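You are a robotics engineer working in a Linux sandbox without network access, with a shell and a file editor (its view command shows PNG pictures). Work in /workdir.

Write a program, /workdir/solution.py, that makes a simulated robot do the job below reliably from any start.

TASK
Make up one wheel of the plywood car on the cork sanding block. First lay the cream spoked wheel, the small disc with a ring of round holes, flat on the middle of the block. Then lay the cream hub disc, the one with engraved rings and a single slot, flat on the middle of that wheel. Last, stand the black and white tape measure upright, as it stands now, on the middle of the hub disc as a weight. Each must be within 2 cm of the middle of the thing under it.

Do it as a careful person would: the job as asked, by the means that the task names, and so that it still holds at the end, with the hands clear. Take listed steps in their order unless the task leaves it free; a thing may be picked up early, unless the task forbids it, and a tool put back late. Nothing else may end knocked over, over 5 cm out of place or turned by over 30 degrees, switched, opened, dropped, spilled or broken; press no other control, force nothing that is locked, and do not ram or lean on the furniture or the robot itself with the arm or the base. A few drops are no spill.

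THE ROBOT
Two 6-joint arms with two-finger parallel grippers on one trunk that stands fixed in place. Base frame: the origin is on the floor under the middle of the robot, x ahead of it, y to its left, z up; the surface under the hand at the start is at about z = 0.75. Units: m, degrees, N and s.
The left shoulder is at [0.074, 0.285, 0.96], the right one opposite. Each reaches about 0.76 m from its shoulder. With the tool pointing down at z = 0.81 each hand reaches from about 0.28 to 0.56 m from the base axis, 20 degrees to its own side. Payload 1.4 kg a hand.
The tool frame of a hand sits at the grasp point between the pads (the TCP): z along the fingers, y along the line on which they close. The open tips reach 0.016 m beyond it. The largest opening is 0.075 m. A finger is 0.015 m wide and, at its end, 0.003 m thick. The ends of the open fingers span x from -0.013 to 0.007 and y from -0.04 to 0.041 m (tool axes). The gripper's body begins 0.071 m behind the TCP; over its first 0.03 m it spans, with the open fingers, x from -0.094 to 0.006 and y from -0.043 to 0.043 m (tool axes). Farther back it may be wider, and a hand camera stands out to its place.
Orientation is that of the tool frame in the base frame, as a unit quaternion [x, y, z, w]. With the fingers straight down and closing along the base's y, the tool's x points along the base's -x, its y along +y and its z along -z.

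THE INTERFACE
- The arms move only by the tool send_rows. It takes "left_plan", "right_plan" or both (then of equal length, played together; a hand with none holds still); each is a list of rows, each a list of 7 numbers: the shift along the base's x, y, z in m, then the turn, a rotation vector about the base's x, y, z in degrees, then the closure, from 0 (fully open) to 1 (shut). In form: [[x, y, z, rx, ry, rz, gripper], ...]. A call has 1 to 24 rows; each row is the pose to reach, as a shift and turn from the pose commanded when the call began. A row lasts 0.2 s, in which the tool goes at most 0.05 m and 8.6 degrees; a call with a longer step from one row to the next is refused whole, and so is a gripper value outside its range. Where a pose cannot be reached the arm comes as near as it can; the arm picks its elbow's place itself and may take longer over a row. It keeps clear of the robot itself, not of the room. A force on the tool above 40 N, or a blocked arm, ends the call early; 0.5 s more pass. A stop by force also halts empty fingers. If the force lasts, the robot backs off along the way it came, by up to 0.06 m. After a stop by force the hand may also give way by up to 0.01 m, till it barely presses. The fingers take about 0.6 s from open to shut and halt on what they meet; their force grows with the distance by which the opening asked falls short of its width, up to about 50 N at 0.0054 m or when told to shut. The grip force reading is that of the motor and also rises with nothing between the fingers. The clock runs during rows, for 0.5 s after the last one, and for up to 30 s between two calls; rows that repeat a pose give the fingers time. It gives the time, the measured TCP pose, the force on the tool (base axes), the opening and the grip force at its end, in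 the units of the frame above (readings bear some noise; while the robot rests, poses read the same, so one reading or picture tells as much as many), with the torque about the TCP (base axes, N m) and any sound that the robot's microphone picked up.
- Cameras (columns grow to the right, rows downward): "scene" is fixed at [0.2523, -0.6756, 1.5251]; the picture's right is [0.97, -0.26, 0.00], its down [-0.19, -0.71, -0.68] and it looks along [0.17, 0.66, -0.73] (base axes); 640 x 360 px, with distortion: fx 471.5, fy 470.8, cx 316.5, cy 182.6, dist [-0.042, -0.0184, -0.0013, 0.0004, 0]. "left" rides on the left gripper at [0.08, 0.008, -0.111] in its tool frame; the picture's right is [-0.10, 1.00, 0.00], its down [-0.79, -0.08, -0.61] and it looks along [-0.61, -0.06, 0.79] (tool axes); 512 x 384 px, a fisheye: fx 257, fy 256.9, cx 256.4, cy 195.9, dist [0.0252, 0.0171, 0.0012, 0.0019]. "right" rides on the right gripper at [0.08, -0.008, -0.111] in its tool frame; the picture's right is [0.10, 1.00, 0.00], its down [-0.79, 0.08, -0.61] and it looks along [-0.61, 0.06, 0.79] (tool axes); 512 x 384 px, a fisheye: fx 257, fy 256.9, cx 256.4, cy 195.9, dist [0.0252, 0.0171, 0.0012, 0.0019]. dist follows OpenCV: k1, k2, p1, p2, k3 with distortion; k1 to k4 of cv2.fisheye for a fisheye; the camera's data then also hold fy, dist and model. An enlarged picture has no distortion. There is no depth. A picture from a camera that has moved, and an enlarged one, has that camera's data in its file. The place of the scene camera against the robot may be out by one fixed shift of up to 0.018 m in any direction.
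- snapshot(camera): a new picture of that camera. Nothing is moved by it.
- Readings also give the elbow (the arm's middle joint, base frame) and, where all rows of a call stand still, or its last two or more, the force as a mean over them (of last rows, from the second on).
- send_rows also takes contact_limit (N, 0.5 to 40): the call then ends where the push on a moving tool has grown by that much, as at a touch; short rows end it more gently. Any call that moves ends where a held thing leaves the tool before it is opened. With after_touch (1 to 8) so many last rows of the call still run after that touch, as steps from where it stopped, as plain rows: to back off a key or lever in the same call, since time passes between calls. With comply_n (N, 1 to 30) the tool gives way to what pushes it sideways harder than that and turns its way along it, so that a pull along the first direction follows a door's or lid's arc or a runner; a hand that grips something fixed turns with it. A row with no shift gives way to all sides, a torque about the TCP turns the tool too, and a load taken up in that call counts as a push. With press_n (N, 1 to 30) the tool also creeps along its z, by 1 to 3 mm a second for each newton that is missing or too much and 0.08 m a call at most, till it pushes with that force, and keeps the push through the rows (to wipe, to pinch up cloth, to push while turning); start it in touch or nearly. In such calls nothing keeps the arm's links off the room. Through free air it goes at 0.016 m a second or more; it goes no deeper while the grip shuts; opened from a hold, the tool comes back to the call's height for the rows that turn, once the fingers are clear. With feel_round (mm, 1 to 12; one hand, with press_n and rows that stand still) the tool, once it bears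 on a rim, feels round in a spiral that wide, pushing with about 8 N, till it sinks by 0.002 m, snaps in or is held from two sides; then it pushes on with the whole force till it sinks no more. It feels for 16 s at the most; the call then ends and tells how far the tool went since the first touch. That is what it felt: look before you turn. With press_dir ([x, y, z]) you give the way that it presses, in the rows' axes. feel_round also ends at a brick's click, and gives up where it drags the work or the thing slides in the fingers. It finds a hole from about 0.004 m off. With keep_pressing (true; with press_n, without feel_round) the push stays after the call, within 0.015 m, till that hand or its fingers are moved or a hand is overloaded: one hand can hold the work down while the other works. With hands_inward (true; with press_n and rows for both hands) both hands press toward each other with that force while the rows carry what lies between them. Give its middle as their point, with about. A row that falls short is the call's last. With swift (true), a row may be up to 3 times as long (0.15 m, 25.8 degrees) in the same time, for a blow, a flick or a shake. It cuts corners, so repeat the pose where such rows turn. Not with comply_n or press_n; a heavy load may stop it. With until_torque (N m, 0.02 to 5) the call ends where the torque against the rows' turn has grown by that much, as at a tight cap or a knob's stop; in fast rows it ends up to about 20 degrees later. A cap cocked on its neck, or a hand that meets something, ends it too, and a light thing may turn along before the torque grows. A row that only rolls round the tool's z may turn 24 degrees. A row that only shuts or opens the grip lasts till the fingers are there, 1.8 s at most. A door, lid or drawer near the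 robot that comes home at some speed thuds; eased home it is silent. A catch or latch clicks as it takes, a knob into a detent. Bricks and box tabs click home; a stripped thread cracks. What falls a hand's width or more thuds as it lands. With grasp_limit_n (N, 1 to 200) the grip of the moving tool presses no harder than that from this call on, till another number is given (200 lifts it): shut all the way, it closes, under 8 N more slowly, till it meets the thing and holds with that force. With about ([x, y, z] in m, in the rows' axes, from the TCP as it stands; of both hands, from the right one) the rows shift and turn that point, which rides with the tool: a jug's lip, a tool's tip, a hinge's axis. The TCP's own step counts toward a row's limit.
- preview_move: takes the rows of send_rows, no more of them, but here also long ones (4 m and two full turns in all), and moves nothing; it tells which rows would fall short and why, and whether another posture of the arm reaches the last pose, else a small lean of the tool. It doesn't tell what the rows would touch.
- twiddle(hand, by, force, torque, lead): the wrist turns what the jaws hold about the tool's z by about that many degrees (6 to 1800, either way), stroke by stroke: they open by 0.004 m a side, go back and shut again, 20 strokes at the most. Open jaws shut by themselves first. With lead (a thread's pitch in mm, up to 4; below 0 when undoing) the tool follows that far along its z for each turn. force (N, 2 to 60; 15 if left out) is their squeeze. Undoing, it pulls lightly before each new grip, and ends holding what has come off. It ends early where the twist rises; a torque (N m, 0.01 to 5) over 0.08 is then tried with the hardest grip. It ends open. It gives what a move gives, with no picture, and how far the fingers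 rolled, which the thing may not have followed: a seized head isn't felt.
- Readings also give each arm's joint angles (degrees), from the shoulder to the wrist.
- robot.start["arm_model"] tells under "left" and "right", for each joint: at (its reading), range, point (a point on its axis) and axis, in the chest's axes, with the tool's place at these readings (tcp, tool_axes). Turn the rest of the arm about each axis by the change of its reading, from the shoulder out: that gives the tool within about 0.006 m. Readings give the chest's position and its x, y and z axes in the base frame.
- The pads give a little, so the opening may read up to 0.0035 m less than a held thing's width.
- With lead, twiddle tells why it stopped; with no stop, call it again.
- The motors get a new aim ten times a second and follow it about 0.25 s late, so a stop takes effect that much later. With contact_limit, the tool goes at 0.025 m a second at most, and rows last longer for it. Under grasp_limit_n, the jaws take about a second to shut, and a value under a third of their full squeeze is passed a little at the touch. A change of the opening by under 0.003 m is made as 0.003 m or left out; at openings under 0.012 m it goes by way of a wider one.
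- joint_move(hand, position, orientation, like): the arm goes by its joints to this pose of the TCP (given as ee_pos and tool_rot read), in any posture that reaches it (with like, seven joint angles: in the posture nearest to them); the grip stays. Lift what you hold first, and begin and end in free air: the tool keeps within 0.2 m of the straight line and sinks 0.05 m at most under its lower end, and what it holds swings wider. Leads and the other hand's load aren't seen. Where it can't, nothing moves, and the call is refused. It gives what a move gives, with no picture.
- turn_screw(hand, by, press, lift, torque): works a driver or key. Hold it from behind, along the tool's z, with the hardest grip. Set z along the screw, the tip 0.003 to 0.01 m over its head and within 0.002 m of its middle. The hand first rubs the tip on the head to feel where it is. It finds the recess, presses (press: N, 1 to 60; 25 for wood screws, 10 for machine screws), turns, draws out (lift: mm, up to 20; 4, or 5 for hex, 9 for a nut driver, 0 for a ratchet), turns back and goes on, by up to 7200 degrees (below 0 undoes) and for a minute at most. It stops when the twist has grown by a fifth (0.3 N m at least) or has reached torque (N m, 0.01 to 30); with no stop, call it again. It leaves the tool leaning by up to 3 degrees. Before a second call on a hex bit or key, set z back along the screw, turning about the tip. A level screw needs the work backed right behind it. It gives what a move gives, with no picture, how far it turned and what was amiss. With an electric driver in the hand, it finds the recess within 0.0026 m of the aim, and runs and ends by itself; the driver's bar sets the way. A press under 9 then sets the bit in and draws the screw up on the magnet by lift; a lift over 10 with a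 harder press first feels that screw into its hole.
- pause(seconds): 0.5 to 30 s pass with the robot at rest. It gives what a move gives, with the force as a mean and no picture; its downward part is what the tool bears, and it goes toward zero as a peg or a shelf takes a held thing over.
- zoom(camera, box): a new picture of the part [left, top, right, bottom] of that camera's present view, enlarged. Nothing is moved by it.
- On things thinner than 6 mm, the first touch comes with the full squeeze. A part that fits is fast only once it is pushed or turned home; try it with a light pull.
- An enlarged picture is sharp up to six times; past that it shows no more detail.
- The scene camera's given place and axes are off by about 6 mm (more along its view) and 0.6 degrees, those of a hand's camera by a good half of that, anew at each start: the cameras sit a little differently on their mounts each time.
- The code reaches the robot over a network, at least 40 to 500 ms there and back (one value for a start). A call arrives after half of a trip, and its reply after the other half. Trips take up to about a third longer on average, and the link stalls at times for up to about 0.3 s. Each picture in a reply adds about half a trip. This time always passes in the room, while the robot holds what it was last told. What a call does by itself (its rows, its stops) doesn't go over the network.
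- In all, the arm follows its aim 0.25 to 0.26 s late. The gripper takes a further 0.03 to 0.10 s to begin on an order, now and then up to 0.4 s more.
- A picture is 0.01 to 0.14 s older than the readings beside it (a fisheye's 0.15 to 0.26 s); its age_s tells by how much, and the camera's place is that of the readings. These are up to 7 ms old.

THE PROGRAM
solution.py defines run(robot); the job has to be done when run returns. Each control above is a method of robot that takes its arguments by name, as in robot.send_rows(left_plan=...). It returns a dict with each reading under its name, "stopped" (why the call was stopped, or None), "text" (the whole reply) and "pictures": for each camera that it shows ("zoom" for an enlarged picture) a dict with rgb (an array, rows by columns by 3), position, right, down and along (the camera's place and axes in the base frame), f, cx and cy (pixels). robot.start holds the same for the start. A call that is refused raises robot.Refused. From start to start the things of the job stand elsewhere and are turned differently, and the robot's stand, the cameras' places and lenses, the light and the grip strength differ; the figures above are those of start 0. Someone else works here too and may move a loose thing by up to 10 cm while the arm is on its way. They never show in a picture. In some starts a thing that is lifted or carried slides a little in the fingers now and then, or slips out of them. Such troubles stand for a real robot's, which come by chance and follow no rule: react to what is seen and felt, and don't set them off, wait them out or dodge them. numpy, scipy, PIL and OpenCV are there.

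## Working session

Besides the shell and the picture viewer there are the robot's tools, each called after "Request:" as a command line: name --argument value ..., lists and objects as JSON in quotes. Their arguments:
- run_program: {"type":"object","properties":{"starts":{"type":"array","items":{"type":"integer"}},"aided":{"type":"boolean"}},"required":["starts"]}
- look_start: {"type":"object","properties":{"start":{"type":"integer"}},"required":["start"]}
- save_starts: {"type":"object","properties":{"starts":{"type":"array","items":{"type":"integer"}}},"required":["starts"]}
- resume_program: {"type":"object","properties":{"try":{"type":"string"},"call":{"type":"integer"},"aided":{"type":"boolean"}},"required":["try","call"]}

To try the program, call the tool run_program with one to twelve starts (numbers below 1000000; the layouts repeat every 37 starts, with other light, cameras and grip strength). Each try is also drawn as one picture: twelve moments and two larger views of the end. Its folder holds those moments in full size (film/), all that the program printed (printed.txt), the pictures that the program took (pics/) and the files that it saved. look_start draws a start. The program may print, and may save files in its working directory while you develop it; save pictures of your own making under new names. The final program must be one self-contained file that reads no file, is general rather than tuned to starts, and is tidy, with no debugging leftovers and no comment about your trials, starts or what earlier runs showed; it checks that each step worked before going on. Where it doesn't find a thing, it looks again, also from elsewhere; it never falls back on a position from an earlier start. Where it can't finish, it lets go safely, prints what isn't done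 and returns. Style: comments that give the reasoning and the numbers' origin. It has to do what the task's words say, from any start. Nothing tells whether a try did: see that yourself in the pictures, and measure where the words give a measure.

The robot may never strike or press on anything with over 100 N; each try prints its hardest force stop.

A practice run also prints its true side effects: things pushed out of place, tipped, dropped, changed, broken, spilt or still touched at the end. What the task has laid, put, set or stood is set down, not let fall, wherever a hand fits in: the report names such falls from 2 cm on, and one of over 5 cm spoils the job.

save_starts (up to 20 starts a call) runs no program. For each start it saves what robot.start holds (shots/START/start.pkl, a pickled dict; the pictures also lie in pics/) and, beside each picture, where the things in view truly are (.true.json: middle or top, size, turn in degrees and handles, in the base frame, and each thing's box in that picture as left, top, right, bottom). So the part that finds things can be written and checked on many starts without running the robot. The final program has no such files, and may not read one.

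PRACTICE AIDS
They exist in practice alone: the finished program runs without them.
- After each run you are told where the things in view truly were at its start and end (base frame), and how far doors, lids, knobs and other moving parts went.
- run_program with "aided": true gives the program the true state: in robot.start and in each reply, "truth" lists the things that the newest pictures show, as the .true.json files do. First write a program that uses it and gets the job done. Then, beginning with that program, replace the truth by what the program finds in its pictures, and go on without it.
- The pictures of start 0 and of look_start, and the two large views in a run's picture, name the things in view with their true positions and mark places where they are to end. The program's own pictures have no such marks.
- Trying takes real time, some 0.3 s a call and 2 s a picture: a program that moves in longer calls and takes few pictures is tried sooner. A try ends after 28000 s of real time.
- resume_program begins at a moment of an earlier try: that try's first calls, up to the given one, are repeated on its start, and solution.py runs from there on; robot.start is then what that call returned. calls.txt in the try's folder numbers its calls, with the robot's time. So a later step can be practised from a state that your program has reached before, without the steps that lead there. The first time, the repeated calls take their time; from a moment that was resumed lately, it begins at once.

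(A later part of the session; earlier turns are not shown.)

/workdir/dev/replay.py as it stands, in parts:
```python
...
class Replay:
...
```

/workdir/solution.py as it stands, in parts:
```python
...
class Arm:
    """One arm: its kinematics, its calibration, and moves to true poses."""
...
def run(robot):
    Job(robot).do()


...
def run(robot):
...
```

```bash
cd /workdir && cat src/e_job.py; cat dev/calls.py; python dev/calls.py runs/024_start236 right 300 313
```

```text
# ---------------------------------------------------------------------------- the job

LEANS = np.arange(0, 36, 5)  # beyond that the hand's camera comes down to the block's height
YAWS = np.arange(-130, 131, 10)
# The jaws open 7 mm a side round a disc and 12 mm round the tape measure, to fit in by neighbours.
GAP = {WHEEL: 0.044, HUB: 0.044, TAPE: 0.058}
# In N. Under 8 N the jaws shut slowly; a hard bite can shoot a disc out like a pip.
SQUEEZE = {WHEEL: 7, HUB: 7, TAPE: 200}
# How far a thing can slide down in the fingers and still be held.
SLIDE = {WHEEL: 0.0, HUB: 0.0, TAPE: 0.02}
# From the near rim of a disc between the fingertips toward the hand's camera (tool frame).
SIGHT_LINE = np.linspace([0.022, 0, 0.008], [0.05, 0, -0.05], 8)


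def grip_pose(thing, yaw, lean):
    """A disc is pinched with the fingertips on the ground. The tape measure is held a little
    over its middle, so that it hangs straight."""
    if thing.name == TAPE:
        return Pose(thing.point + 0.008 * UP, yaw, lean)
    # Of a leaning fingertip only the corner is as low as the rim, so that must meet its middle.
    back = np.interp(lean, [0, 10, 25, 35], [0.005, 0.0035, 0.0015, 0.0008])
    corner = foot(thing) - back * heading(yaw)
    return Pose(corner - tool_axes(yaw, lean) @ [TIP_X, 0, TIP_Z], yaw, lean)


def in_tool(thing, point, rot):
    return Thing(thing.name, (thing.point - point) @ rot, rot.T @ thing.rot)


def in_room(thing, point, rot):
    return Thing(thing.name, point + rot @ thing.point, rot @ thing.rot)


def put_pose(held, goal, like):
    """A pose turned like the given one, with the held thing's middle over the goal and its
    lowest point or a fingertip's at that height."""
    rot = tool_axes(like.yaw, like.lean)
    lowest = (np.vstack([corners(held), [TIP_X, 0, TIP_Z]]) @ rot[2]).min()
    return like._replace(point=goal - at_height(rot @ held.point, lowest))


def turn_cost(name, turn):
    """The tape measure is to stand as it stood, so it is turned as little as the reach allows."""
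    turn = np.abs(turn)
    return turn / 15 + np.maximum(turn - 25, 0) / 2 if name == TAPE else turn / 100


class Job(Bench):
    """The three moves, each of them looked at afterwards and made again if it did not hold."""

    def __init__(self, robot):
        super().__init__(robot)
        self.reviewer = None  # the arm that has seen the stack since a thing was last moved
        self.tries = Counter()  # how often each arm has gone for each thing
        self.setbacks = Trouble, robot.Refused

    # -- planning

    def strain(self, arm, poses, name, spare=0.008):
        """The cost of working at each pose: infinite out of reach, else mostly the crowding.
        The way up from it must be in reach too, with some to spare for what a closer look corrects."""
        farther = [shifted(pose, spare * unit(at_height(pose.point - arm.pivots[0], 0)) + rise * UP)
                   for rise in (0, 0.04 + 3 * spare) for pose in poses]
        q, miss = arm.joints_for(farther)
        cost = (self.crowding(arm, poses, gripper_points(GAP[name]), name)
                + np.array([pose.lean for pose in poses]) / 15 + q[:len(poses), -1] ** 2 / 3)
        return np.where(miss.reshape(2, -1).max(0) < REACHED, cost, np.inf)

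    def plan(self, arm, name, goal):
        """The cost and pose of the best grip that also serves at the goal with the same lean."""
        thing = self.things[name]
        yaws = YAWS if name in DISCS else (bearing(thing.rot[:, 0]) + 90) % 180 + np.array([-270, -90, 90])
        there = thing._replace(point=goal + SIZE[name][2] / 2 * UP)
        picks = [grip_pose(thing, yaw, lean) for lean in LEANS for yaw in yaws]
        puts = [grip_pose(there, yaw, lean) for lean in LEANS for yaw in YAWS]
        onward = (self.strain(arm, puts, name).reshape(len(LEANS), 1, -1)
                  + turn_cost(name, yaws[:, None] - YAWS)).min(2).ravel()
        if name in DISCS:
            onward += np.minimum(self.crowding(arm, picks, SIGHT_LINE, name) / 4, 5)
        else:  # second best: a grip 12 mm higher keeps the fingertips over a block beside it
            picks, onward = picks + [shifted(pose, 0.012 * UP) for pose in picks], np.r_[onward, onward + 3]
        cost = self.strain(arm, picks, name) + onward
        cost[[abs(pose.yaw) > YAWS.max() for pose in picks]] = np.inf
        return cost.min(), picks[cost.argmin()]

    def plan_put(self, arm, grip, goal):
        name = arm.held.name
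        yaws = np.array([yaw for yaw in grip.yaw + np.arange(-150, 151, 5) if abs(yaw) <= YAWS.max()])
        poses = [put_pose(arm.held, goal, grip._replace(yaw=yaw)) for yaw in yaws]
        cost = self.strain(arm, poses, name, spare=0) + turn_cost(name, yaws - grip.yaw)
        if np.isinf(cost.min()):
            raise Trouble(f"the {arm.side} arm cannot reach the {name}'s place with this grip")
        DBG(" put", poses[cost.argmin()].point * 1000, round(poses[cost.argmin()].yaw), round(cost.min(), 1))
        return poses[cost.argmin()]

    def free_spot(self, arm, name):
        """A patch of bare mat, 0.14 m across, where both arms can work."""
        spots = grid([0.30, 0.34, 0.38, 0.42], np.linspace(-0.18, 0.18, 13), [TABLE])
        patch = np.vstack([radius * circle(UP, 24) for radius in np.linspace(0.005, 0.07, 10)])
        cost = self.crowding(arm, [Pose(spot, 0, 0) for spot in spots], patch, name)
        return spots[np.argmin(cost + 20 * np.abs(spots[:, 1]))]

    # -- taking hold

    def check_room(self, arm, name, grip):
        """Before the fingers go down: has the block or the tape measure been moved into their way?"""
        before, shape = dict(self.things), gripper_points(GAP[name])
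        planned = self.crowding(arm, [grip], shape, name)[0]
        seen = self.inspect(arm, [], grip.point)[1]
        moved = [each for each in seen if apart(seen[each].point, before[each].point) > 0.025]
        if moved and (name in moved or self.crowding(arm, [grip], shape, name)[0] > planned + 5):
            raise Trouble(f"the {moved[0]} has been moved")

    def aim_at_disc(self, arm, name):
        """A close look on the way down. None if something hides the disc: then the last look
        holds, and the jaws' width will tell."""
        arm.come_to_rest()
        before = self.things[name]
        disc = self.close_up(arm.outlook(), top(before), 0.012)
        if disc and disc.name == name:
            return disc
        self.inspect(arm, [name], before.point)
        if apart(self.things[name].point, before.point) > 0.012:
            raise Trouble(f"the {name} is no longer under the hand")
        DBG("  blind")
        return None

    def pinch(self, arm, name, grip):
        """Both fingertips down beside a disc; returns it as last seen."""
        arm.glide(shifted(grip, 0.035 * UP), speed=0.08)
        self.check_room(arm, name, grip)
        disc = self.aim_at_disc(arm, name)
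        seen = self.gauge(disc) if disc else self.things[name]
        grip, drift = grip_pose(seen, grip.yaw, grip.lean), np.zeros(3)
        for _ in range(3):
            aim = shifted(grip, -drift)
            arm.settle(shifted(aim, 0.008 * UP), speed=0.04)
            arm.glide(aim, speed=0.015)
            arm.sink(0.007)  # through the joints' friction, to rest on the tips with a few N
            disc = self.aim_at_disc(arm, name)
            seen = disc.thing() if disc else seen
            now = arm.pose()
            miss = now.point - grip_pose(seen, now.yaw, now.lean).point
            along, across = miss @ heading(grip.yaw), miss @ heading(grip.yaw + 90)
            DBG("  touch miss along, across, up", np.array([along, across, miss[2]]) * 1000, "tool", in_tool(seen, *arm.frame()).point * 1000, "roll", round(np.degrees(seen.rot[:, 2] @ arm.frame()[1][:, 1]), 2), "F", arm.reply[arm.side + "_ft_force"])
            # The tip's edge is 12 mm long, the jaws centre the disc, and its rim is 3 mm high.
            if abs(along) < 0.0025 and abs(across) < 0.004 and miss[2] < 0.002:
                break
            drift += at_height(miss, np.clip(miss[2], 0, 0.003))
        return seen

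    def aim_at_tape(self, arm):
        arm.come_to_rest()
        before = self.things[TAPE]
        outline = Silhouette(self.snapshot(arm), TAPE, before.point, 0.02, level=False)
        seen = outline.fit(before.point, before.rot, np.eye(3)[:2], [UP])
        DBG("  clasp", seen.point * 1000, round(bearing(seen.rot[:, 0]), 1), round(outline.share(seen, shown=0.3), 2))
        if outline.share(seen, shown=0.3) < 0.3 or apart(seen.point, before.point) > 0.015:
            raise Trouble("the tape measure is no longer under the hand")
        self.things[TAPE] = seen
        return seen

    def clasp(self, arm, grip):
        """Down on both sides of the tape measure; returns it as last seen."""
        over = foot(self.things[TAPE])[2] + SIZE[TAPE][2] + TIP_Z + 0.012
        arm.glide(grip._replace(point=at_height(grip.point, over)), speed=0.08)
        self.check_room(arm, TAPE, grip)
        seen = self.aim_at_tape(arm)
        yaw = grip.yaw + (bearing(seen.rot[:, 0]) - grip.yaw + 90) % 180 - 90
        for height in (over, grip.point[2]):
            arm.settle(Pose(at_height(seen.point, height), yaw, grip.lean), 0.002, speed=0.05)
        return self.aim_at_tape(arm)

    def take(self, arm, name, grip):
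        arm.gap = GAP[name]
        arm.travel(grip._replace(point=at_height(grip.point, SAFE)))
        thing = self.pinch(arm, name, grip) if name in DISCS else self.clasp(arm, grip)
        arm.jaws(0, grasp_limit_n=SQUEEZE[name])
        DBG("  width", arm.width)
        if abs(arm.width - SIZE[name][1]) > 0.004:  # the pads give by up to 3.5 mm
            raise Trouble(f"the jaws shut to {1000 * arm.width:.0f} mm on the {name}")
        held = in_tool(thing, *arm.frame())
        arm.held = held._replace(point=held.point * [1, 0, 1])  # the jaws have centred it

    def check_hold(self, arm):
        """See how the thing sits in the fingers now; it may have slid."""
        name = arm.held.name
        if not arm.holds():
            raise Trouble(f"the {name} has slipped out of the fingers")
        point, rot = arm.frame()
        guess = in_room(arm.held, point, rot)
        if name in DISCS:
            disc = self.close_up(arm.outlook(), top(guess), 0.012)
            seen = disc.thing() if disc and disc.name == name else guess
        else:
            # Its distance from the camera shows badly, but it can hardly slide any way but down.
            outline = Silhouette(self.snapshot(arm), TAPE, guess.point, 0.03, level=False)
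            seen = outline.fit(guess.point, guess.rot, [UP], [], doubt=0.05)
            DBG("  share", round(outline.share(seen, shown=0.3), 2))
            seen = seen if outline.share(seen, shown=0.3) > 0.3 else guess
        DBG("  held", name, "moved", (seen.point - guess.point) * 1000, "at", seen.point * 1000, "tilt", round(tilt(seen.rot[:, 2]), 1), arm.width, seen is guess)
        arm.held = in_tool(seen, point, rot)

    # -- carrying and setting down

    def carry(self, arm, goal, put):
        """To a pose beside and over the goal, from where the held thing does not hide it. The
        lowest way is taken that would be clear even after a slide, so that a slip is a short fall."""
        here, name = arm.pose(), arm.held.name
        load, down = corners(arm.held), -UP @ arm.frame()[1]
        shape = np.vstack([gripper_points(arm.width), load, load + SLIDE[name] * down])
        across = (0.055 if name in DISCS else 0.09) * heading(put.yaw + 90)  # the latter clears the block
        side = np.sign((here.point - put.point) @ across) or 1
        routes, costs = [], []
        for rise in (0.016, 0.035, 0.065):  # the last clears the car from the block's height
            for way in (side, -side):
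                end = shifted(put, way * across + rise * UP)
                start = here._replace(point=at_height(here.point, max(end.point[2], here.point[2] + 0.016)))
                path = between(start, end, np.linspace(0, 1, 12))
                routes.append((rise * UP, way * across, start))
                costs.append(self.crowding(arm, path, shape, name).max() + 60 * rise + (way != side)
                             + 3000 * arm.joints_for([end])[1][0])
        DBG("  routes", np.array(costs))
        rise, aside, start = routes[np.argmin(costs)]
        arm.glide(start, speed=0.05)
        self.check_hold(arm)
        end = shifted(put_pose(arm.held, goal, put), rise + aside)
        slid = max(end.point[2] - put.point[2] - rise[2], 0)
        if slid > SLIDE[name] + 0.008:
            raise Trouble(f"the {name} is sliding out of the fingers")
        arm.glide(shifted(start, slid * UP), end, speed=0.1)

    def set_down(self, arm, goal, put):
        """From beside the goal: over it, down onto it, and away upward."""
        name, here = arm.held.name, arm.pose()
        self.check_hold(arm)
        put = put_pose(arm.held, goal, put)
        height = max(here.point[2], put.point[2] + 0.012 + SLIDE[name])
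        arm.glide(*(pose._replace(point=at_height(pose.point, height)) for pose in (here, put)), speed=0.07)
        if name == TAPE:
            self.check_hold(arm)
            put = put_pose(arm.held, goal, put)
        arm.settle(shifted(put, 0.008 * UP), 0.0012, speed=0.04)
        if name == TAPE:
            arm.glide(put, speed=0.015)
            arm.sink(0.003)  # till the hub bears its weight
        else:
            arm.glide(shifted(put, 0.001 * UP), speed=0.015)  # pressed on, opening tips would drag the wheel
        DBG("  release miss", (arm.pose().point - put.point) * 1000, "F", arm.reply[arm.side + "_ft_force"])
        self.let_go(arm)

    def let_go(self, arm):
        """Open, a little at first so that the thing is not flicked, and rise straight up."""
        if arm.held:
            thing = in_room(arm.held, *arm.frame())
            height = self.support(thing.name, thing.point) + SIZE[thing.name][2] / 2  # even if it fell
            self.things[thing.name], arm.held = thing._replace(point=at_height(thing.point, height)), None
            arm.jaws(SIZE[thing.name][1] + 0.008)
            if thing.name == TAPE:
                arm.jaws(GAP[TAPE])
        elif arm.gap == 0:
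            arm.jaws(arm.width + 0.008)
        here = arm.pose()
        arm.glide(here._replace(point=at_height(here.point, max(SAFE, here.point[2]))), speed=0.06)
        arm.gap = OPENING

    def deliver(self, arm, grip, again):
        """Set the held thing on top of the stack, wherever that is by then. `again` tells that
        it has just been lifted off the block."""
        for _ in range(3):
            base, goal = STACK[self.stacked], self.summit()
            put = self.plan_put(arm, grip, goal)
            self.carry(arm, goal, put)
            seen = self.inspect(arm, [base] * (base in DISCS), goal)[1]
            if apart(self.summit(), goal) > 0.025:
                continue
            if again and base == WHEEL and WHEEL not in seen:
                base = BLOCK  # fingertips that rest on the block pinch the wheel along with the hub
            if base not in seen or apart(seen[base].point, self.summit()) > 0.02:
                raise Trouble(f"the {base} is no longer where it was")
            return self.set_down(arm, top(seen[base]), put)
        raise Trouble("the sanding block keeps being moved")

    def bring(self, arm, grip, spot):
        put = self.plan_put(arm, grip, spot)
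        self.carry(arm, spot, put)
        self.set_down(arm, spot, put)

    def move(self, arm, name, spot=None):
        """Take a thing to the top of the stack, or to a spot on the mat. If that cannot be
        done, it goes back onto the mat."""
        self.reviewer = None
        self.tries[arm, name] += 1
        self.look(arm, name)
        cost, grip = self.plan(arm, name, self.summit() if spot is None else spot)
        DBG(" grip", arm.side, round(cost, 1), grip.point * 1000, grip.yaw, grip.lean)
        if np.isinf(cost):
            raise Trouble(f"the {name} is out of the {arm.side} arm's reach")
        self.take(arm, name, grip)
        grip, origin, again = arm.pose(), foot(self.things[name]), self.on_block(name)
        try:
            if spot is None:
                self.deliver(arm, grip, again)
            else:
                self.bring(arm, grip, spot)
        except Trouble:
            if arm.holds() and apart(arm.pose().point, grip.point) > 0.02:
                self.bring(arm, grip, self.free_spot(arm, name) if again else origin)
            raise

    def release(self, arm):
        """After a trouble: straight down with whatever is still held, then let go and rise."""
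        with suppress(*self.setbacks):  # a stop on the way down means that it rests on something
            if arm.holds():
                thing = in_room(arm.held, *arm.frame())
                ground = at_height(thing.point, self.support(thing.name, thing.point))
                arm.glide(put_pose(arm.held, ground, arm.pose()), speed=0.03)
        with suppress(*self.setbacks):
            if arm.gap < OPENING:
                self.let_go(arm)

    # -- the steps

    def review(self, arm, within, hoped):
        """Look at the block, in the hope that so many are stacked on it, and count them. The
        lowest thing that shows is the top; those under it were counted before they were covered."""
        view, seen = self.look(arm, BLOCK, also=STACK[hoped])
        off = {name: apart(thing.point, seen[BLOCK].point) for name, thing in seen.items()}
        # The next thing counts too if it has slipped out right over its place.
        level = next((level for level in range(1, self.stacked + 2)
                      if off.get(STACK[level], np.inf) < (np.inf if level <= hoped else 0.03)), hoped)
        name, self.reviewer = STACK[level], arm
        DBG(" review", level, *([(seen[name].point - seen[BLOCK].point) * 1000, "tilt", round(tilt(seen[name].rot[:, 2]), 1), "cream", round(self.bare_cream(view, seen[name]) * 1e6)] if name in seen else ["unseen"]))
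        if name not in seen or off[name] > within or tilt(seen[name].rot[:, 2]) > 4:
            level -= 1
        elif level > 1 and self.bare_cream(view, seen[name]) > 1e-4:
            level = 1  # so much of a disc sticks out where the hub is 10 mm off the wheel
        self.stacked = level

    def step(self, within):
        """The next move, and a look at what came of it."""
        for name in [BLOCK] + STACK[self.stacked + 1:]:
            if name not in self.things:
                self.search(name)
        for arm in self.arms:
            if len(arm.sightings) < 3:
                self.get_ready(arm)
        name, before = STACK[self.stacked + 1], self.stacked
        # An arm that has failed at a thing leaves it to the other, if that is about as handy.
        costs = [self.plan(arm, name, self.summit())[0] + 4 * self.tries[arm, name] for arm in self.arms]
        DBG("STEP", name, "arm costs", np.array(costs), "t", max(arm.reply["time_s"] for arm in self.arms))
        arm = self.arms[np.argmin(costs)]
        if arm is not self.reviewer:
            self.review(arm, within, before)
        if self.stacked != before:
            return
        # What belongs higher up but lies on the block is set aside first; so is what one arm
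        # must pass on to the other.
        aside = [name] * bool(np.isinf(min(costs))) + list(filter(self.on_block, STACK[before + 2:]))
        if aside:
            arm = min(self.arms, key=lambda arm: apart(arm.pivots[0], self.things[aside[-1]].point))
            self.look(arm, aside[-1])
            self.move(arm, aside[-1], self.free_spot(arm, aside[-1]))
        else:
            self.move(arm, name)
            self.review(arm, within, before + 1)

    def do(self):
        troubles = Counter()
        for attempt in range(14):
            try:
                # Things within 10 mm of the block's middle are within the task's 20 mm of each
                # other. Retries may use a little more, rather than take all apart again.
                self.step(within=np.interp(attempt, [2, 6], [0.01, 0.016]))
            except self.setbacks as trouble:
                print("Trouble:", trouble)
                troubles[str(trouble)] += 1
                for arm in self.arms:
                    self.release(arm)
            if self.stacked == 3 or max(troubles.values(), default=0) == 5:
                break
        for arm in self.arms:
            with suppress(*self.setbacks):
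                self.park(arm)
        for level, name in enumerate(STACK[1:]):
            state = "in its place" if level < self.stacked else "NOT in its place"
            print(f"The {name} is {state} on the {STACK[level]}.")


def run(robot):
    Job(robot).do()
import sys, pickle, numpy as np
np.set_printoptions(precision=1, suppress=True, linewidth=200)
log = pickle.load(open(f"runs/{sys.argv[1]}/log.pkl", "rb"))
side = sys.argv[2]
for i in range(int(sys.argv[3]), int(sys.argv[4]) + 1):
    n, k, r = log[i]
    rows = k.get(side + "_plan")
    print(i, n, len(rows) if rows else "", r.get("time_s"), np.array(r.get(side + "_ee_pos", [0])) * 1000, r.get(side + "_joint angles"), r.get(side + "_ft_force"), r.get(side + "_gripper_width"), r.get("stopped") or "", [p.get("age_s") for p in r.get("pictures", {}).values()])Traceback (most recent call last):
  File "/workdir/dev/calls.py", line 3, in <module>
    log = pickle.load(open(f"runs/{sys.argv[1]}/log.pkl", "rb"))
                      ~~~~^^^^^^^^^^^^^^^^^^^^^^^^^^^^^^^^^^^^^
FileNotFoundError: [Errno 2] No such file or directory: 'runs/runs/024_start236/log.pkl'
```

```bash
cd /workdir && cat src/a_head.py src/d_bench.py; cat dev/replay.py tmp/dbg211.py
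```

```text
"""Stack the spoked wheel, the hub disc and the tape measure on the cork sanding block.

The discs are 3 mm thick, so they are pinched by their rims with both fingertips resting on
the mat. That needs the hand level to about a degree, while its readings are 2 to 6 degrees
out. So every close picture of a disc, whose outline gives its place and its plane, goes into
a running calibration of that arm, and every grasp and release is aimed by the hand's own
camera just before it is made. Lengths are in m, angles in degrees unless they are joints'.
"""
import copy
from collections import Counter, namedtuple
from contextlib import suppress

import cv2
import numpy as np
from scipy import ndimage
from scipy.optimize import least_squares, minimize
from scipy.spatial.transform import Rotation

BLOCK, WHEEL, HUB, TAPE = STACK = ["sanding block", "spoked wheel", "hub disc", "tape measure"]
DISCS = (WHEEL, HUB)

# The table's height is the one given for the robot; the things' sizes are measured.
TABLE = 0.75
PLY = 0.003
SIZE = {BLOCK: np.array([0.110, 0.062, 0.030]), WHEEL: np.array([0.03074, 0.03074, PLY]),
        HUB: np.array([0.0303, 0.0303, PLY]), TAPE: np.array([0.069, 0.033, 0.0676])}
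CLUTTER = TABLE + 0.085  # the half-built car, the tallest thing on the mat, is 78 mm high
SAFE = TABLE + 0.14  # a TCP this high clears the finished stack (102 mm) with its fingertips

# The gripper in its tool frame, from its data sheet: a fingertip ends in a flat edge along x.
OPENING = 0.075
TIP_Z = 0.016
TIP_X = 0.006  # the corner of that edge which faces the hand's camera
PAD_CORNER = np.array([0.006, 0.0, 0.0133])  # the corner that shows in pictures lies a bit higher
# A finger's cross-sections as measured in pictures: z, its least x, its thickness.
FINGER = [(0.016, -0.006, 0.003), (-0.007, -0.031, 0.009), (-0.031, -0.057, 0.02),
          (-0.04, -0.094, 0.024), (-0.066, -0.094, 0.027)]
UP = np.array([0.0, 0.0, 1.0])
REACHED = 1e-4  # a pose missed by less than this is in reach

Pose = namedtuple("Pose", "point yaw lean")  # TCP; lean tips the fingers about the closing line
Thing = namedtuple("Thing", "name point rot")  # its middle and its axes


class Trouble(Exception):
    """A step did not come off; its text says what was seen or felt."""


def unit(v):
    return v / np.linalg.norm(v, axis=-1, keepdims=True)


def turned(matrices, vectors):
    return np.einsum("...ij,...j->...i", matrices, vectors)


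def ramp(values, zero, one):
    return np.clip((values - zero) / (one - zero), 0, 1)


def grid(*axes):
    return np.stack(np.meshgrid(*axes, indexing="ij"), -1).reshape(-1, len(axes))


def circle(normal, count):
    """Unit vectors round a normal."""
    a = unit(np.cross(normal, [0.0, 1.0, 0.0]))
    angles = np.linspace(0, 2 * np.pi, count, endpoint=False)[:, None]
    return np.cos(angles) * a + np.sin(angles) * np.cross(normal, a)


def tool_axes(yaw, lean):
    """The tool's axes with the closing line level; at 0, 0 the fingers point straight down."""
    angles = np.stack(np.broadcast_arrays(yaw, 180.0 - np.asarray(lean)), -1)
    return Rotation.from_euler("ZY", angles, degrees=True).as_matrix()


def heading(yaw):
    return np.array([np.cos(np.radians(yaw)), np.sin(np.radians(yaw)), 0.0])


def bearing(vector):
    return np.degrees(np.arctan2(vector[1], vector[0]))


def tilt(normal):
    return np.degrees(np.arctan2(np.hypot(normal[0], normal[1]), abs(normal[2])))


def apart(a, b):
    """Distance as seen from above."""
    return float(np.hypot(a[0] - b[0], a[1] - b[1]))


def at_height(point, z):
    return np.array([point[0], point[1], z])


def shifted(pose, shift):
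    return pose._replace(point=pose.point + shift)


def between(start, end, shares):
    return [Pose(*(a + (b - a) * share for a, b in zip(start, end))) for share in shares]


def corners(thing):
    """Corners of a thing's convex shape: a box, a disc, or the tape measure's arch."""
    if thing.name == BLOCK:
        points = grid([-1, 1], [-1, 1], [-1, 1])
    elif thing.name == TAPE:
        arch = np.radians(np.arange(0, 181, 15))
        side = [*zip(np.cos(arch), np.sin(arch)), (-1, -0.9), (-0.9, -1), (0.9, -1), (1, -0.9)]
        points = np.array([[x * size, y, z * size] for x, z in side  # its edges have a 3 mm bevel
                           for y, size in [(-1, 0.906), (-0.8, 1), (0.8, 1), (1, 0.906)]])
    else:
        points = np.vstack([circle(UP, 16) - UP, circle(UP, 16) + UP])
    return thing.point + (points * SIZE[thing.name] / 2) @ thing.rot.T


def top(thing):
    return at_height(thing.point, thing.point[2] + SIZE[thing.name][2] / 2)


def foot(thing):
    return at_height(thing.point, thing.point[2] - SIZE[thing.name][2] / 2)


def distance_to(thing, points):
    beyond = np.abs((points - thing.point) @ thing.rot)
    if thing.name in DISCS:
        beyond[..., 0], beyond[..., 1] = np.hypot(beyond[..., 0], beyond[..., 1]), 0
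    return np.linalg.norm(np.maximum(beyond - SIZE[thing.name] / 2, 0), axis=-1)


def gripper_parts(gap, margin):
    """Corners of convex pieces of the gripper, in the tool frame."""
    parts = [grid([TIP_X + margin, -0.094], np.linspace(-0.065, 0.065, 5), [-0.056 + margin, -0.1])]
    for side in (-1, 1):
        cuts = [grid([TIP_X + margin, x - margin], [gap / 2 - margin, gap / 2 + thick + margin], [z])
                * [1, side, 1] for z, x, thick in FINGER]
        parts += [np.vstack(pair) for pair in zip(cuts, cuts[1:])]
    return parts


def gripper_points(gap):
    """Points all over the fingers, the body's underside and the camera, in the tool frame."""
    depths, backs, thicks = np.array(FINGER)[::-1].T
    points = [grid(np.linspace(TIP_X, -0.094, 7), np.linspace(-0.065, 0.065, 7), [-0.056]),
              grid([0.03, 0.065, 0.095], [-0.02, 0.02], [-0.097])]
    for z in np.linspace(TIP_Z, -0.04, 9):
        faces = gap / 2 + np.array([0, np.interp(z, depths, thicks)])
        points.append(grid(np.linspace(TIP_X, np.interp(z, depths, backs), 6), np.r_[faces, -faces], [z]))
    return np.vstack(points)


# ---------------------------------------------------------------------------- the bench

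MIDDLE, EVERYWHERE = np.array([0.42, 0.0, TABLE + PLY]), 0.46  # all that the two arms can reach
STAND = 0.2  # up to this x there is only the robot's own stand, as black as the tape measure
NEARBY = 0.14  # someone may move a thing by 0.1 m, and an uncalibrated look is 0.04 m out
SIDES = [(0, 0), (40, 10), (-40, 20), (20, 25), (-20, 5)]  # the hand's turn and lean for a look


class Bench:
    """What is known of the things, and the looks that keep it up to date."""

    def __init__(self, robot):
        self.robot = robot
        self.arms = [Arm(robot, "left"), Arm(robot, "right")]
        self.things = {}  # where each was last seen
        self.ruled_out = {name: [] for name in STACK}  # where each was looked for in vain
        self.stacked = 0  # how many have been seen in their place on the block
        self.clear_views = {arm: [] for arm in self.arms}

    def other(self, arm):
        return self.arms[1 - self.arms.index(arm)]

    def support(self, name, point):
        """The height of what a thing at that place rests on."""
        block = self.things.get(BLOCK)
        if name == BLOCK or not block or distance_to(block, at_height(point, block.point[2])) > 0:
            return TABLE
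        under = min(self.stacked, STACK.index(name) - 1) if apart(point, block.point) < 0.02 else 0
        return top(block)[2] + under * PLY

    def on_block(self, name):
        return name in self.things and self.support(name, self.things[name].point) > TABLE

    def forget(self, name):
        self.ruled_out[name].append(self.things.pop(name).point)

    def summit(self):
        """Where the next thing belongs."""
        return top(self.things[BLOCK]) + self.stacked * PLY * UP

    # -- reading pictures

    def snapshot(self, arm=None):
        camera = arm.side if arm else "scene"
        return View(self.robot.snapshot(camera=camera)["pictures"][camera], arm)

    def zoom(self, view, points):
        reply = self.robot.zoom(camera=view.arm.side if view.arm else "scene", box=view.box(points))
        return View(reply["pictures"]["zoom"], view.arm)

    def close_up(self, view, point, reach):
        """The disc in an enlarged picture of that place, or None."""
        close = self.zoom(view, point + (reach + 0.018) * circle(UP, 8))
        discs = (read_disc(close, *spot) for spot in round_spots(close, point, reach, 3))
        return next(filter(None, discs), None)

    def gauge(self, disc):
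        """Note a disc that lies on something; if it lies as expected, calibrate the arm on it."""
        arm, seen = disc.view.arm, disc.thing()
        height = self.support(disc.name, seen.point) + PLY
        if height > TABLE + SIZE[BLOCK][2] + 1.5 * PLY:
            # The wheel shows past the hub that lies on it and so falsifies the outline's size
            # and tilt. Only the direction holds; the height is known.
            eye = disc.view.camera()[0]
            point = eye + (top(seen) - eye) * (height - eye[2]) / (top(seen)[2] - eye[2])
            DBG("disc on disc", top(seen) * 1000, round(tilt(seen.rot[:, 2]), 2), point * 1000)
            seen = Thing(disc.name, point - PLY / 2 * UP, np.eye(3))
        elif arm:
            # What is unexpected narrows from the arm's raw error down to less than a ply.
            count = len(arm.sightings)
            if (abs(top(seen)[2] - height) < max(0.002, 0.03 / (1 + 2 * count))
                    and tilt(seen.rot[:, 2]) < max(2, 12 / (1 + count))):
                arm.learn(disc, height)
            DBG("disc", arm.side, disc.name, "raw", top(seen) * 1000, round(tilt(seen.rot[:, 2]), 2), "cal", top(disc.thing()) * 1000, round(tilt(disc.thing().rot[:, 2]), 2), len(arm.sightings) > count)
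            seen = disc.thing()
        self.things[disc.name] = seen
        return seen

    def spot_discs(self, view, names, centre, reach):
        """Note and return those of the named discs that a fresh picture shows near there."""
        seen = {}
        for point, _ in round_spots(view, centre, reach):
            disc = len(seen) < len(names) and self.close_up(view, point, 0.012)
            if disc and disc.name in names and disc.name not in seen:
                seen[disc.name] = self.gauge(disc)
        return seen

    def spot_solid(self, view, name, centre, reach):
        floors = {TABLE, self.summit()[2]} if name == TAPE and BLOCK in self.things else {TABLE}
        fits = []
        for floor in floors:
            outline = Silhouette(view, name, at_height(centre, floor + SIZE[name][2] / 2), reach)
            fits += [(share, fit) for share, fit in outline.search()
                     if share > 0.3 and apart(fit.point, centre) < reach and fit.point[0] > STAND
                     and abs(self.support(name, fit.point) - floor) < 0.01]
        if not fits:
            return None
        # Of two likely shapes, the one nearer the expected place is the likelier.
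        share, self.things[name] = max(fits, key=lambda pair: pair[0] - apart(pair[1].point, centre))
        DBG("solid", view.arm.side if view.arm else "scene", name, self.things[name].point * 1000, round(bearing(self.things[name].rot[:, 0])), round(share, 2))
        return self.things[name]

    def spot(self, view, name):
        """Whether the picture shows the thing anywhere but where a close look found nothing."""
        find, names = (self.spot_discs, [name]) if name in DISCS else (self.spot_solid, name)
        if find(view, names, MIDDLE, EVERYWHERE):
            if all(apart(self.things[name].point, place) > 0.02 for place in self.ruled_out[name]):
                return True
            del self.things[name]
        return False

    def inspect(self, arm, discs, centre):
        """A picture from where the hand is, and what it shows of the block, the tape measure
        and the named discs near that centre."""
        arm.come_to_rest()
        view, seen = self.snapshot(arm), {}
        # The block comes first, as it tells what the others rest on.
        for name in (BLOCK, TAPE):
            if name in self.things and not (arm.held and arm.held.name == name):
                seen[name] = self.spot_solid(view, name, self.things[name].point, NEARBY)
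        if discs:
            seen.update(self.spot_discs(view, discs, centre, NEARBY))
        seen = {name: thing for name, thing in seen.items() if thing}
        self.note_clear(view, seen.values())
        return view, seen

    def bare_cream(self, view, thing):
        """The area in which a lower disc shows on the block beside the topmost thing."""
        plan = Plan(view, top(self.things[BLOCK]), 0.04)
        beside = np.zeros(plan.known.shape, np.uint8)
        cv2.circle(beside, (40, 40), 27, 1, -1)  # stays 4 mm inside the block's long edges
        outline = cv2.convexHull(np.int32(plan.pixels(corners(thing)).round()))
        cv2.fillConvexPoly(beside, outline, 0)
        cv2.polylines(beside, [outline], True, 0, 7)  # 3 mm for the outline's error
        cream = creaminess(cv2.GaussianBlur(plan.rgb, (0, 0), 1.0))
        cork = likeness(plan.rgb, BLOCK) > 0.9
        pale = (cream > 2 * np.median(cream[cork])) & (np.abs(blueness(plan.rgb)) < 0.15)
        # The opening takes out the cork's own pale grains.
        return ndimage.binary_opening(pale * beside * plan.known, np.ones((3, 3))).sum() * plan.STEP ** 2

    # -- room to move in

    def note_clear(self, view, things):
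        """Keep each pixel's distance from the clutter: all but the mat and the given things."""
        clear = np.uint8(blueness(cv2.GaussianBlur(view.rgb, (0, 0), 0.7)) > 0.28)
        for thing in things:
            outline = cv2.convexHull(np.int32(view.pixels(corners(thing)).round()))
            cv2.fillConvexPoly(clear, outline, 1)
            cv2.polylines(clear, [outline], True, 1, 5)
        known = view.open_part() > 0
        distance = cv2.distanceTransform(clear | ~known, cv2.DIST_L2, 3)
        self.clear_views[view.arm].append((view, np.where(known, distance, -1)))

    def clearance(self, arm, points):
        """How far points surely are from the clutter, or -1 where no picture shows them.
        A point is free if any picture shows the mat behind it."""
        best = np.full(points.shape[:-1], -1.0)
        for view, distance in self.clear_views[arm][-8:]:
            place, rot = view.camera()
            local = (points - place) @ rot
            pixels = np.clip(view.lens(local).round(), 0, np.array(distance.shape[::-1]) - 1).astype(int)
            free = distance[pixels[..., 1], pixels[..., 0]]
            pixel_size = np.linalg.norm(local, axis=-1) / view.focal[0]
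            best = np.maximum(best, np.where(free < 0, -1, free * pixel_size))
        return best

    def crowding(self, arm, poses, shape, moved):
        """For each pose, how near the points of a shape (tool frame) come to anything but the
        moved thing: 0 is clear, 10 and more is likely to touch."""
        places, yaws, leans = (np.array(column, float) for column in zip(*poses))
        points = places[:, None] + turned(tool_axes(yaws, leans)[:, None], shape)
        heights, cost = points[..., 2], np.zeros(len(poses))
        for name, thing in self.things.items():
            upper = self.support(name, thing.point) + SIZE[name][2]
            on_top = name != TAPE and heights.min(1) > upper - 0.003
            margin = 0.007 if name in DISCS else 0.015
            if name != moved:
                cost += np.where(on_top, 0, 30 * ramp(distance_to(thing, points).min(1), margin, 0) ** 2)
        if self.clear_views[arm]:
            clearance = self.clearance(arm, points)
            near = np.where(clearance < 0, 0.1, ramp(clearance, 0.007, 0) ** 2)
            # Near the mat a point that is not seen free is in the clutter; higher up it may
            # only lie in front of flat parts, so there it takes many points to count.
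            cost += 12 * (near * (heights < TABLE + 0.006)).max(1) + 0.4 * (near * (heights < CLUTTER)).sum(1)
        return cost

    # -- going to look

    def park(self, arm):
        """Out to its own side, where the other arm and its camera do not reach."""
        pose = Pose(np.array([0.27, 0.42 * arm.outward, TABLE + 0.2]), 20 * arm.outward, 0)
        if apart(arm.pose().point, pose.point) > 0.05:
            arm.travel(pose)

    def look_from(self, arm, name, turn, least_lean):
        """Inspect a thing from a high pose whose fingers point just short of it, turned by so
        much from the arm's own direction and leaning no more than the reach needs."""
        point = self.things[name].point
        yaw = bearing(point - arm.pivots[0]) + turn
        leans = np.arange(least_lean, 41, 5)
        backs = 0.015 + (SAFE - TABLE) * np.tan(np.radians(leans))
        poses = [Pose(at_height(point, SAFE) - back * heading(yaw), yaw, lean)
                 for back, lean in zip(backs, leans)]
        self.park(self.other(arm))
        arm.travel(poses[np.maximum(arm.joints_for(poses)[1], REACHED).argmin()])
        # Halfway up the block, the discs on it and those on the mat both seem near their size.
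        return self.inspect(arm, DISCS if name == BLOCK else [name] * (name in DISCS), point)

    def look(self, arm, name, also=None):
        """Look at a thing from one side after another, till it and the other named one show.
        Returns the last picture that shows it, with all that is in that picture."""
        found = None
        for side in SIDES[:3]:
            before = self.things[name].point
            view, seen = self.look_from(arm, name, *side)
            if name in seen:
                found = view, seen
                # If it was moved meanwhile, this was a look from far aside, which is not exact.
                if (also or name) in seen and apart(seen[name].point, before) < 0.04:
                    break
        if not found:
            self.forget(name)
            raise Trouble(f"the {name} is no longer where it was")
        return found

    def get_ready(self, arm):
        """Calibrate an arm: on its fingertips against bare mat, then on a disc from three sides."""
        for out in (0.3, 0.2, 0.1, 0.4):
            if arm.tip_rays is None:
                self.park(self.other(arm))
                arm.travel(Pose(np.array([0.27, out * arm.outward, SAFE]), 0, 0))
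                point, rot = arm.frame()
                tips = point + grid([TIP_X], [-0.05, 0.05], [TIP_Z]) @ rot.T
                arm.tip_rays = tip_rays(self.zoom(arm.outlook(), tips))
                arm.calibrate()
                DBG("tips", arm.side, arm.tip_rays is not None, arm.errors[12:] * 1000)
        for name in sorted(DISCS, key=lambda name: apart(self.things[name].point, arm.pivots[0])):
            for side in SIDES:
                if len(arm.sightings) >= 3:
                    return
                self.look_from(arm, name, *side)
        for name in DISCS:
            self.forget(name)
        raise Trouble(f"the {arm.side} hand's camera shows no disc where it was")

    def search(self, name):
        """Find a thing anywhere: by the scene camera, else by each hand from high above."""
        if self.spot(self.snapshot(), name):
            return
        for arm in self.arms:
            self.park(arm)
        if self.spot(self.snapshot(), name):
            return
        for x, out, lean in [(0.36, 0.12, 0), (0.42, 0.25, 15), (0.42, 0.0, 15), (0.27, 0.2, 0)]:
            for arm in self.arms:
                arm.travel(Pose(np.array([x, out * arm.outward, TABLE + 0.22]), 0, lean))
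                arm.come_to_rest()
                if self.spot(self.snapshot(arm), name):
                    return
                self.park(arm)
        self.ruled_out[name].clear()  # it may have been there after all
        raise Trouble(f"no camera shows the {name}")
"""Replay a logged run through a given build, with hooks."""
import pickle
class End(BaseException): pass
class Replay:
    class Refused(Exception): pass
    def __init__(s, d):
        s.log = pickle.load(open(d + "/log.pkl", "rb")); s.start = s.log[0][2]; s.i = 0
    def __getattr__(s, n):
        def g(**k):
            s.i += 1
            if s.i >= len(s.log) or s.log[s.i][0] != n: raise End(f"diverged at {s.i}/{len(s.log)}")
            return s.log[s.i][2]
        return g
    def truth(s, name):
        for j in range(min(s.i, len(s.log) - 1), -1, -1):
            for t in s.log[j][2].get("truth") or []:
                if t["name"] == name: return t
import sys, pickle, importlib.util, os, numpy as np
sys.path.insert(0,'/workdir/dev')
from replay import Replay, End
d=os.path.abspath(sys.argv[1]); I=set(map(int,sys.argv[2].split(',')))
spec=importlib.util.spec_from_file_location('s',d+'/solution.py'); s=importlib.util.module_from_spec(spec); spec.loader.exec_module(s)
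R=Replay(d)
P=lambda *a: print(*a,file=sys.stderr)
o=s.round_spots; f=s.fit_rim; rd=s.read_disc
def rs(view,centre,reach,count=5):
    r=o(view,centre,reach,count)
    if R.i in I: P(R.i,'spots',centre*1000,reach,[(p*1000,round(x*1000,1)) for p,x in r],'truth',R.truth('hub disc')['centre'])
    return r
def fr(view,cream,middle,normal,radius):
    r=f(view,cream,middle,normal,radius)
    if R.i in I: P('  rim',middle*1000,r[0]*1000,'tilt',s.tilt(view.camera()[1]@r[1]),'support',r[2])
    return r
def rdd(*a):
    r=rd(*a)
    if R.i in I: P('  ->',r and r.name)
    if R.i>max(I): raise End('done')
    return r
s.round_spots=rs; s.fit_rim=fr; s.read_disc=rdd
wd='/tmp/rp_'+os.path.basename(d); os.makedirs(wd,exist_ok=True); os.chdir(wd)
try: s.run(R)
except End as e: print(e)
```

```bash
cd /workdir && python dev/calls.py 024_start236 right 297 312; cat > tmp/dbg236.py <<'EOF'
import sys, pickle, importlib.util, os, numpy as np, traceback
sys.path.insert(0,'/workdir/dev')
from replay import Replay, End
d=os.path.abspath(sys.argv[1])
spec=importlib.util.spec_from_file_location('s',d+'/solution.py'); s=importlib.util.module_from_spec(spec); spec.loader.exec_module(s)
R=Replay(d)
np.set_printoptions(precision=1, suppress=True, linewidth=200)
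P=lambda *a: print(*a,file=sys.stderr)
op=s.Arm.play
def play(self, aims, rest=1, **o):
    if R.i>=int(sys.argv[2]):
        P(R.i,'play', [f.name for f in traceback.extract_stack()[-5:-1]], 'q',np.degrees(self.q),'aim',np.degrees(self.q_aim))
        P(np.degrees(np.array(aims)))
        P('limits', np.degrees(self.limits).T)
    return op(self, aims, rest, **o)
s.Arm.play=play
wd='/tmp/rp_'+os.path.basename(d); os.makedirs(wd,exist_ok=True); os.chdir(wd)
try: s.run(R)
except End as e: print(e)
EOF
python tmp/dbg236.py runs/024_start236 301 2>&1 >/dev/null | head -120
```

```text
297 send_rows 5 405.6 [ 269.8 -118.4  891.5] [40.4, 13.8, 0.0, 109.6, 56.5, 90.0, 2.7] [2.2, 2.0, 0.5] 0.075  []
298 pause  406.8 [ 269.8 -118.4  891.5] [40.4, 13.7, 0.0, 109.6, 56.5, 90.0, 2.7] [2.1, 2.2, 0.0] 0.075  []
299 snapshot  None [0] None None None  [0.22]
300 zoom  None [0] None None None  [0.209]
301 send_rows 19 412.4 [ 277.4 -105.3  887.3] [52.7, 0.6, 0.0, 127.1, 40.8, 122.8, 71.5] [-0.8, -3.3, 0.1] 0.0451  []
302 send_rows 8 414.1 [ 278.  -104.8  827.6] [52.7, 8.3, 0.0, 134.6, 25.7, 122.8, 72.0] [0.0, 0.6, 1.3] 0.0451  []
303 pause  415.3 [ 278.  -104.9  827.6] [52.7, 8.3, 0.0, 134.6, 25.7, 122.8, 72.0] [-0.7, 1.0, 1.9] 0.0451  []
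304 snapshot  None [0] None None None  [0.208]
305 zoom  None [0] None None None  [0.189]
306 send_rows 9 417.7 [ 278.  -104.5  827.3] [52.7, 8.2, 0.0, 134.8, 25.4, 122.7, 72.0] [1.0, 0.4, 2.1] 0.0451  []
307 send_rows 3 418.6 [ 277.9 -104.6  827.3] [52.7, 8.2, 0.0, 134.8, 25.4, 122.7, 72.0] [-0.2, -0.7, 2.2] 0.0451  []
308 send_rows 3 419.5 [ 277.9 -104.6  827.2] [52.7, 8.2, 0.0, 134.8, 25.4, 122.7, 72.0] [-0.6, 0.7, 0.9] 0.0451  []
309 send_rows 2 420.3 [ 278.  -104.4  826.6] [52.7, 8.4, 0.0, 134.8, 25.2, 122.7, 72.0] [0.0, 0.0, 1.2] 0.0451  []
310 send_rows 2 421.2 [ 277.9 -104.4  826.5] [52.7, 8.4, 0.0, 134.8, 25.2, 122.7, 72.0] [-1.0, -0.3, 2.1] 0.0451  []
311 send_rows 2 422.1 [ 277.9 -104.5  826.5] [52.7, 8.4, 0.0, 134.8, 25.2, 122.7, 72.0] [-0.8, 0.3, 1.2] 0.0451  []
312 send_rows 2 423.0 [ 277.9 -104.5  826.4] [52.7, 8.4, 0.0, 134.9, 25.2, 122.7, 72.0] [-0.8, -0.3, 1.2] 0.0451  []
301 play ['move', 'take', 'pinch', 'glide'] q [ 52.7   0.7 127.   40.9 122.8  71.6] aim [ 52.7   0.6 126.8  41.1 123.3  72. ]
[[ 52.5  -0.  128.5  39.  122.5  71.4]
 [ 52.5   2.4 130.2  36.1 122.7  71.5]
 [ 52.4   4.5 132.4  31.8 122.9  71.7]
 [ 52.4   7.1 134.5  27.  123.1  71.9]
 [ 52.4   9.8 136.2  22.6 123.2  72. ]
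 [ 52.4  11.9 137.2  19.6 123.3  72. ]
 [ 52.4  12.6 137.6  18.5 123.3  72. ]]
limits [[-145.  -85.   28.  -85.    5. -115.]
 [ 170.  115.  172.   85.  175.  115.]]
305 play ['take', 'pinch', 'settle', 'glide'] q [ 52.7   8.4 134.6  25.6 122.8  71.9] aim [ 52.4  12.6 137.6  18.5 123.3  72. ]
[[ 52.4   7.9 135.5  24.3 122.6  71.7]
 [ 52.4   9.8 136.1  22.8 122.7  71.8]
 [ 52.5  11.2 136.9  20.6 122.8  71.9]
 [ 52.5  13.  137.7  18.  123.   72. ]
 [ 52.5  14.8 138.4  15.4 123.1  72.1]
 [ 52.5  16.5 139.   13.2 123.2  72.1]
 [ 52.5  17.6 139.3  11.8 123.3  72.2]
 [ 52.5  18.  139.4  11.2 123.3  72.2]]
limits [[-145.  -85.   28.  -85.    5. -115.]
 [ 170.  115.  172.   85.  175.  115.]]
306 play ['move', 'take', 'pinch', 'settle'] q [ 52.7   8.3 134.8  25.3 122.8  72. ] aim [ 52.5  18.  139.4  11.2 123.3  72.2]
[[ 52.4  27.1 143.8  -2.6 123.6  72.2]]
limits [[-145.  -85.   28.  -85.    5. -115.]
 [ 170.  115.  172.   85.  175.  115.]]
307 play ['move', 'take', 'pinch', 'settle'] q [ 52.7   8.3 134.8  25.3 122.8  72. ] aim [ 52.4  27.1 143.8  -2.6 123.6  72.2]
[[ 52.3  36.3 148.1 -16.4 124.   72.2]]
limits [[-145.  -85.   28.  -85.    5. -115.]
 [ 170.  115.  172.   85.  175.  115.]]
308 play ['move', 'take', 'pinch', 'settle'] q [ 52.7   8.3 134.8  25.2 122.8  72. ] aim [ 52.3  36.3 148.1 -16.4 124.   72.2]
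[[ 52.1  45.4 152.4 -30.1 124.4  72.2]]
limits [[-145.  -85.   28.  -85.    5. -115.]
 [ 170.  115.  172.   85.  175.  115.]]
309 play ['move', 'take', 'pinch', 'settle'] q [ 52.7   8.4 134.8  25.1 122.8  72. ] aim [ 52.1  45.4 152.4 -30.1 124.4  72.2]
[[ 52.   54.4 156.6 -43.8 124.8  72.2]]
limits [[-145.  -85.   28.  -85.    5. -115.]
 [ 170.  115.  172.   85.  175.  115.]]
310 play ['move', 'take', 'pinch', 'settle'] q [ 52.7   8.4 134.8  25.1 122.8  72. ] aim [ 52.   54.4 156.6 -43.8 124.8  72.2]
[[ 51.9  63.4 160.9 -57.4 125.1  72.2]]
limits [[-145.  -85.   28.  -85.    5. -115.]
 [ 170.  115.  172.   85.  175.  115.]]
311 play ['move', 'take', 'pinch', 'settle'] q [ 52.7   8.4 134.9  25.1 122.8  72. ] aim [ 51.9  63.4 160.9 -57.4 125.1  72.2]
[[ 51.7  72.4 165.2 -71.  125.5  72.2]]
limits [[-145.  -85.   28.  -85.    5. -115.]
 [ 170.  115.  172.   85.  175.  115.]]
312 play ['move', 'take', 'pinch', 'glide'] q [ 52.7   8.4 134.9  25.  122.8  72. ] aim [ 51.7  72.4 165.2 -71.  125.5  72.2]
[[ 52.6   7.7 135.4  24.4 122.7  71.9]
 [ 52.6   8.8 135.5  24.2 122.7  71.9]
 [ 52.6   9.3 135.7  23.8 122.7  71.9]
 [ 52.6   9.7 135.9  23.2 122.7  71.9]
 [ 52.6  10.1 136.2  22.5 122.8  71.9]
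 [ 52.6  10.6 136.5  21.6 122.8  71.9]
 [ 52.6  11.3 136.8  20.7 122.9  72. ]
 [ 52.6  11.9 137.1  19.7 122.9  72. ]
 [ 52.5  12.7 137.5  18.6 123.   72. ]
 [ 52.5  13.5 137.8  17.4 123.   72. ]
 [ 52.5  14.3 138.2  16.3 123.1  72. ]
 [ 52.5  15.1 138.5  15.1 123.1  72. ]
 [ 52.5  15.9 138.8  14.  123.1  72. ]
 [ 52.5  16.7 139.   13.  123.2  72. ]
 [ 52.5  17.4 139.2  12.  123.2  72. ]
 [ 52.5  18.1 139.4  11.2 123.2  72. ]
 [ 52.5  18.7 139.6  10.5 123.2  72. ]
 [ 52.5  19.1 139.7   9.9 123.3  72.1]
 [ 52.5  19.5 139.8   9.5 123.3  72.1]
 [ 52.4  19.7 139.8   9.2 123.3  72.1]
 [ 52.4  19.7 139.8   9.1 123.3  72.1]]
limits [[-145.  -85.   28.  -85.    5. -115.]
 [ 170.  115.  172.   85.  175.  115.]]
```

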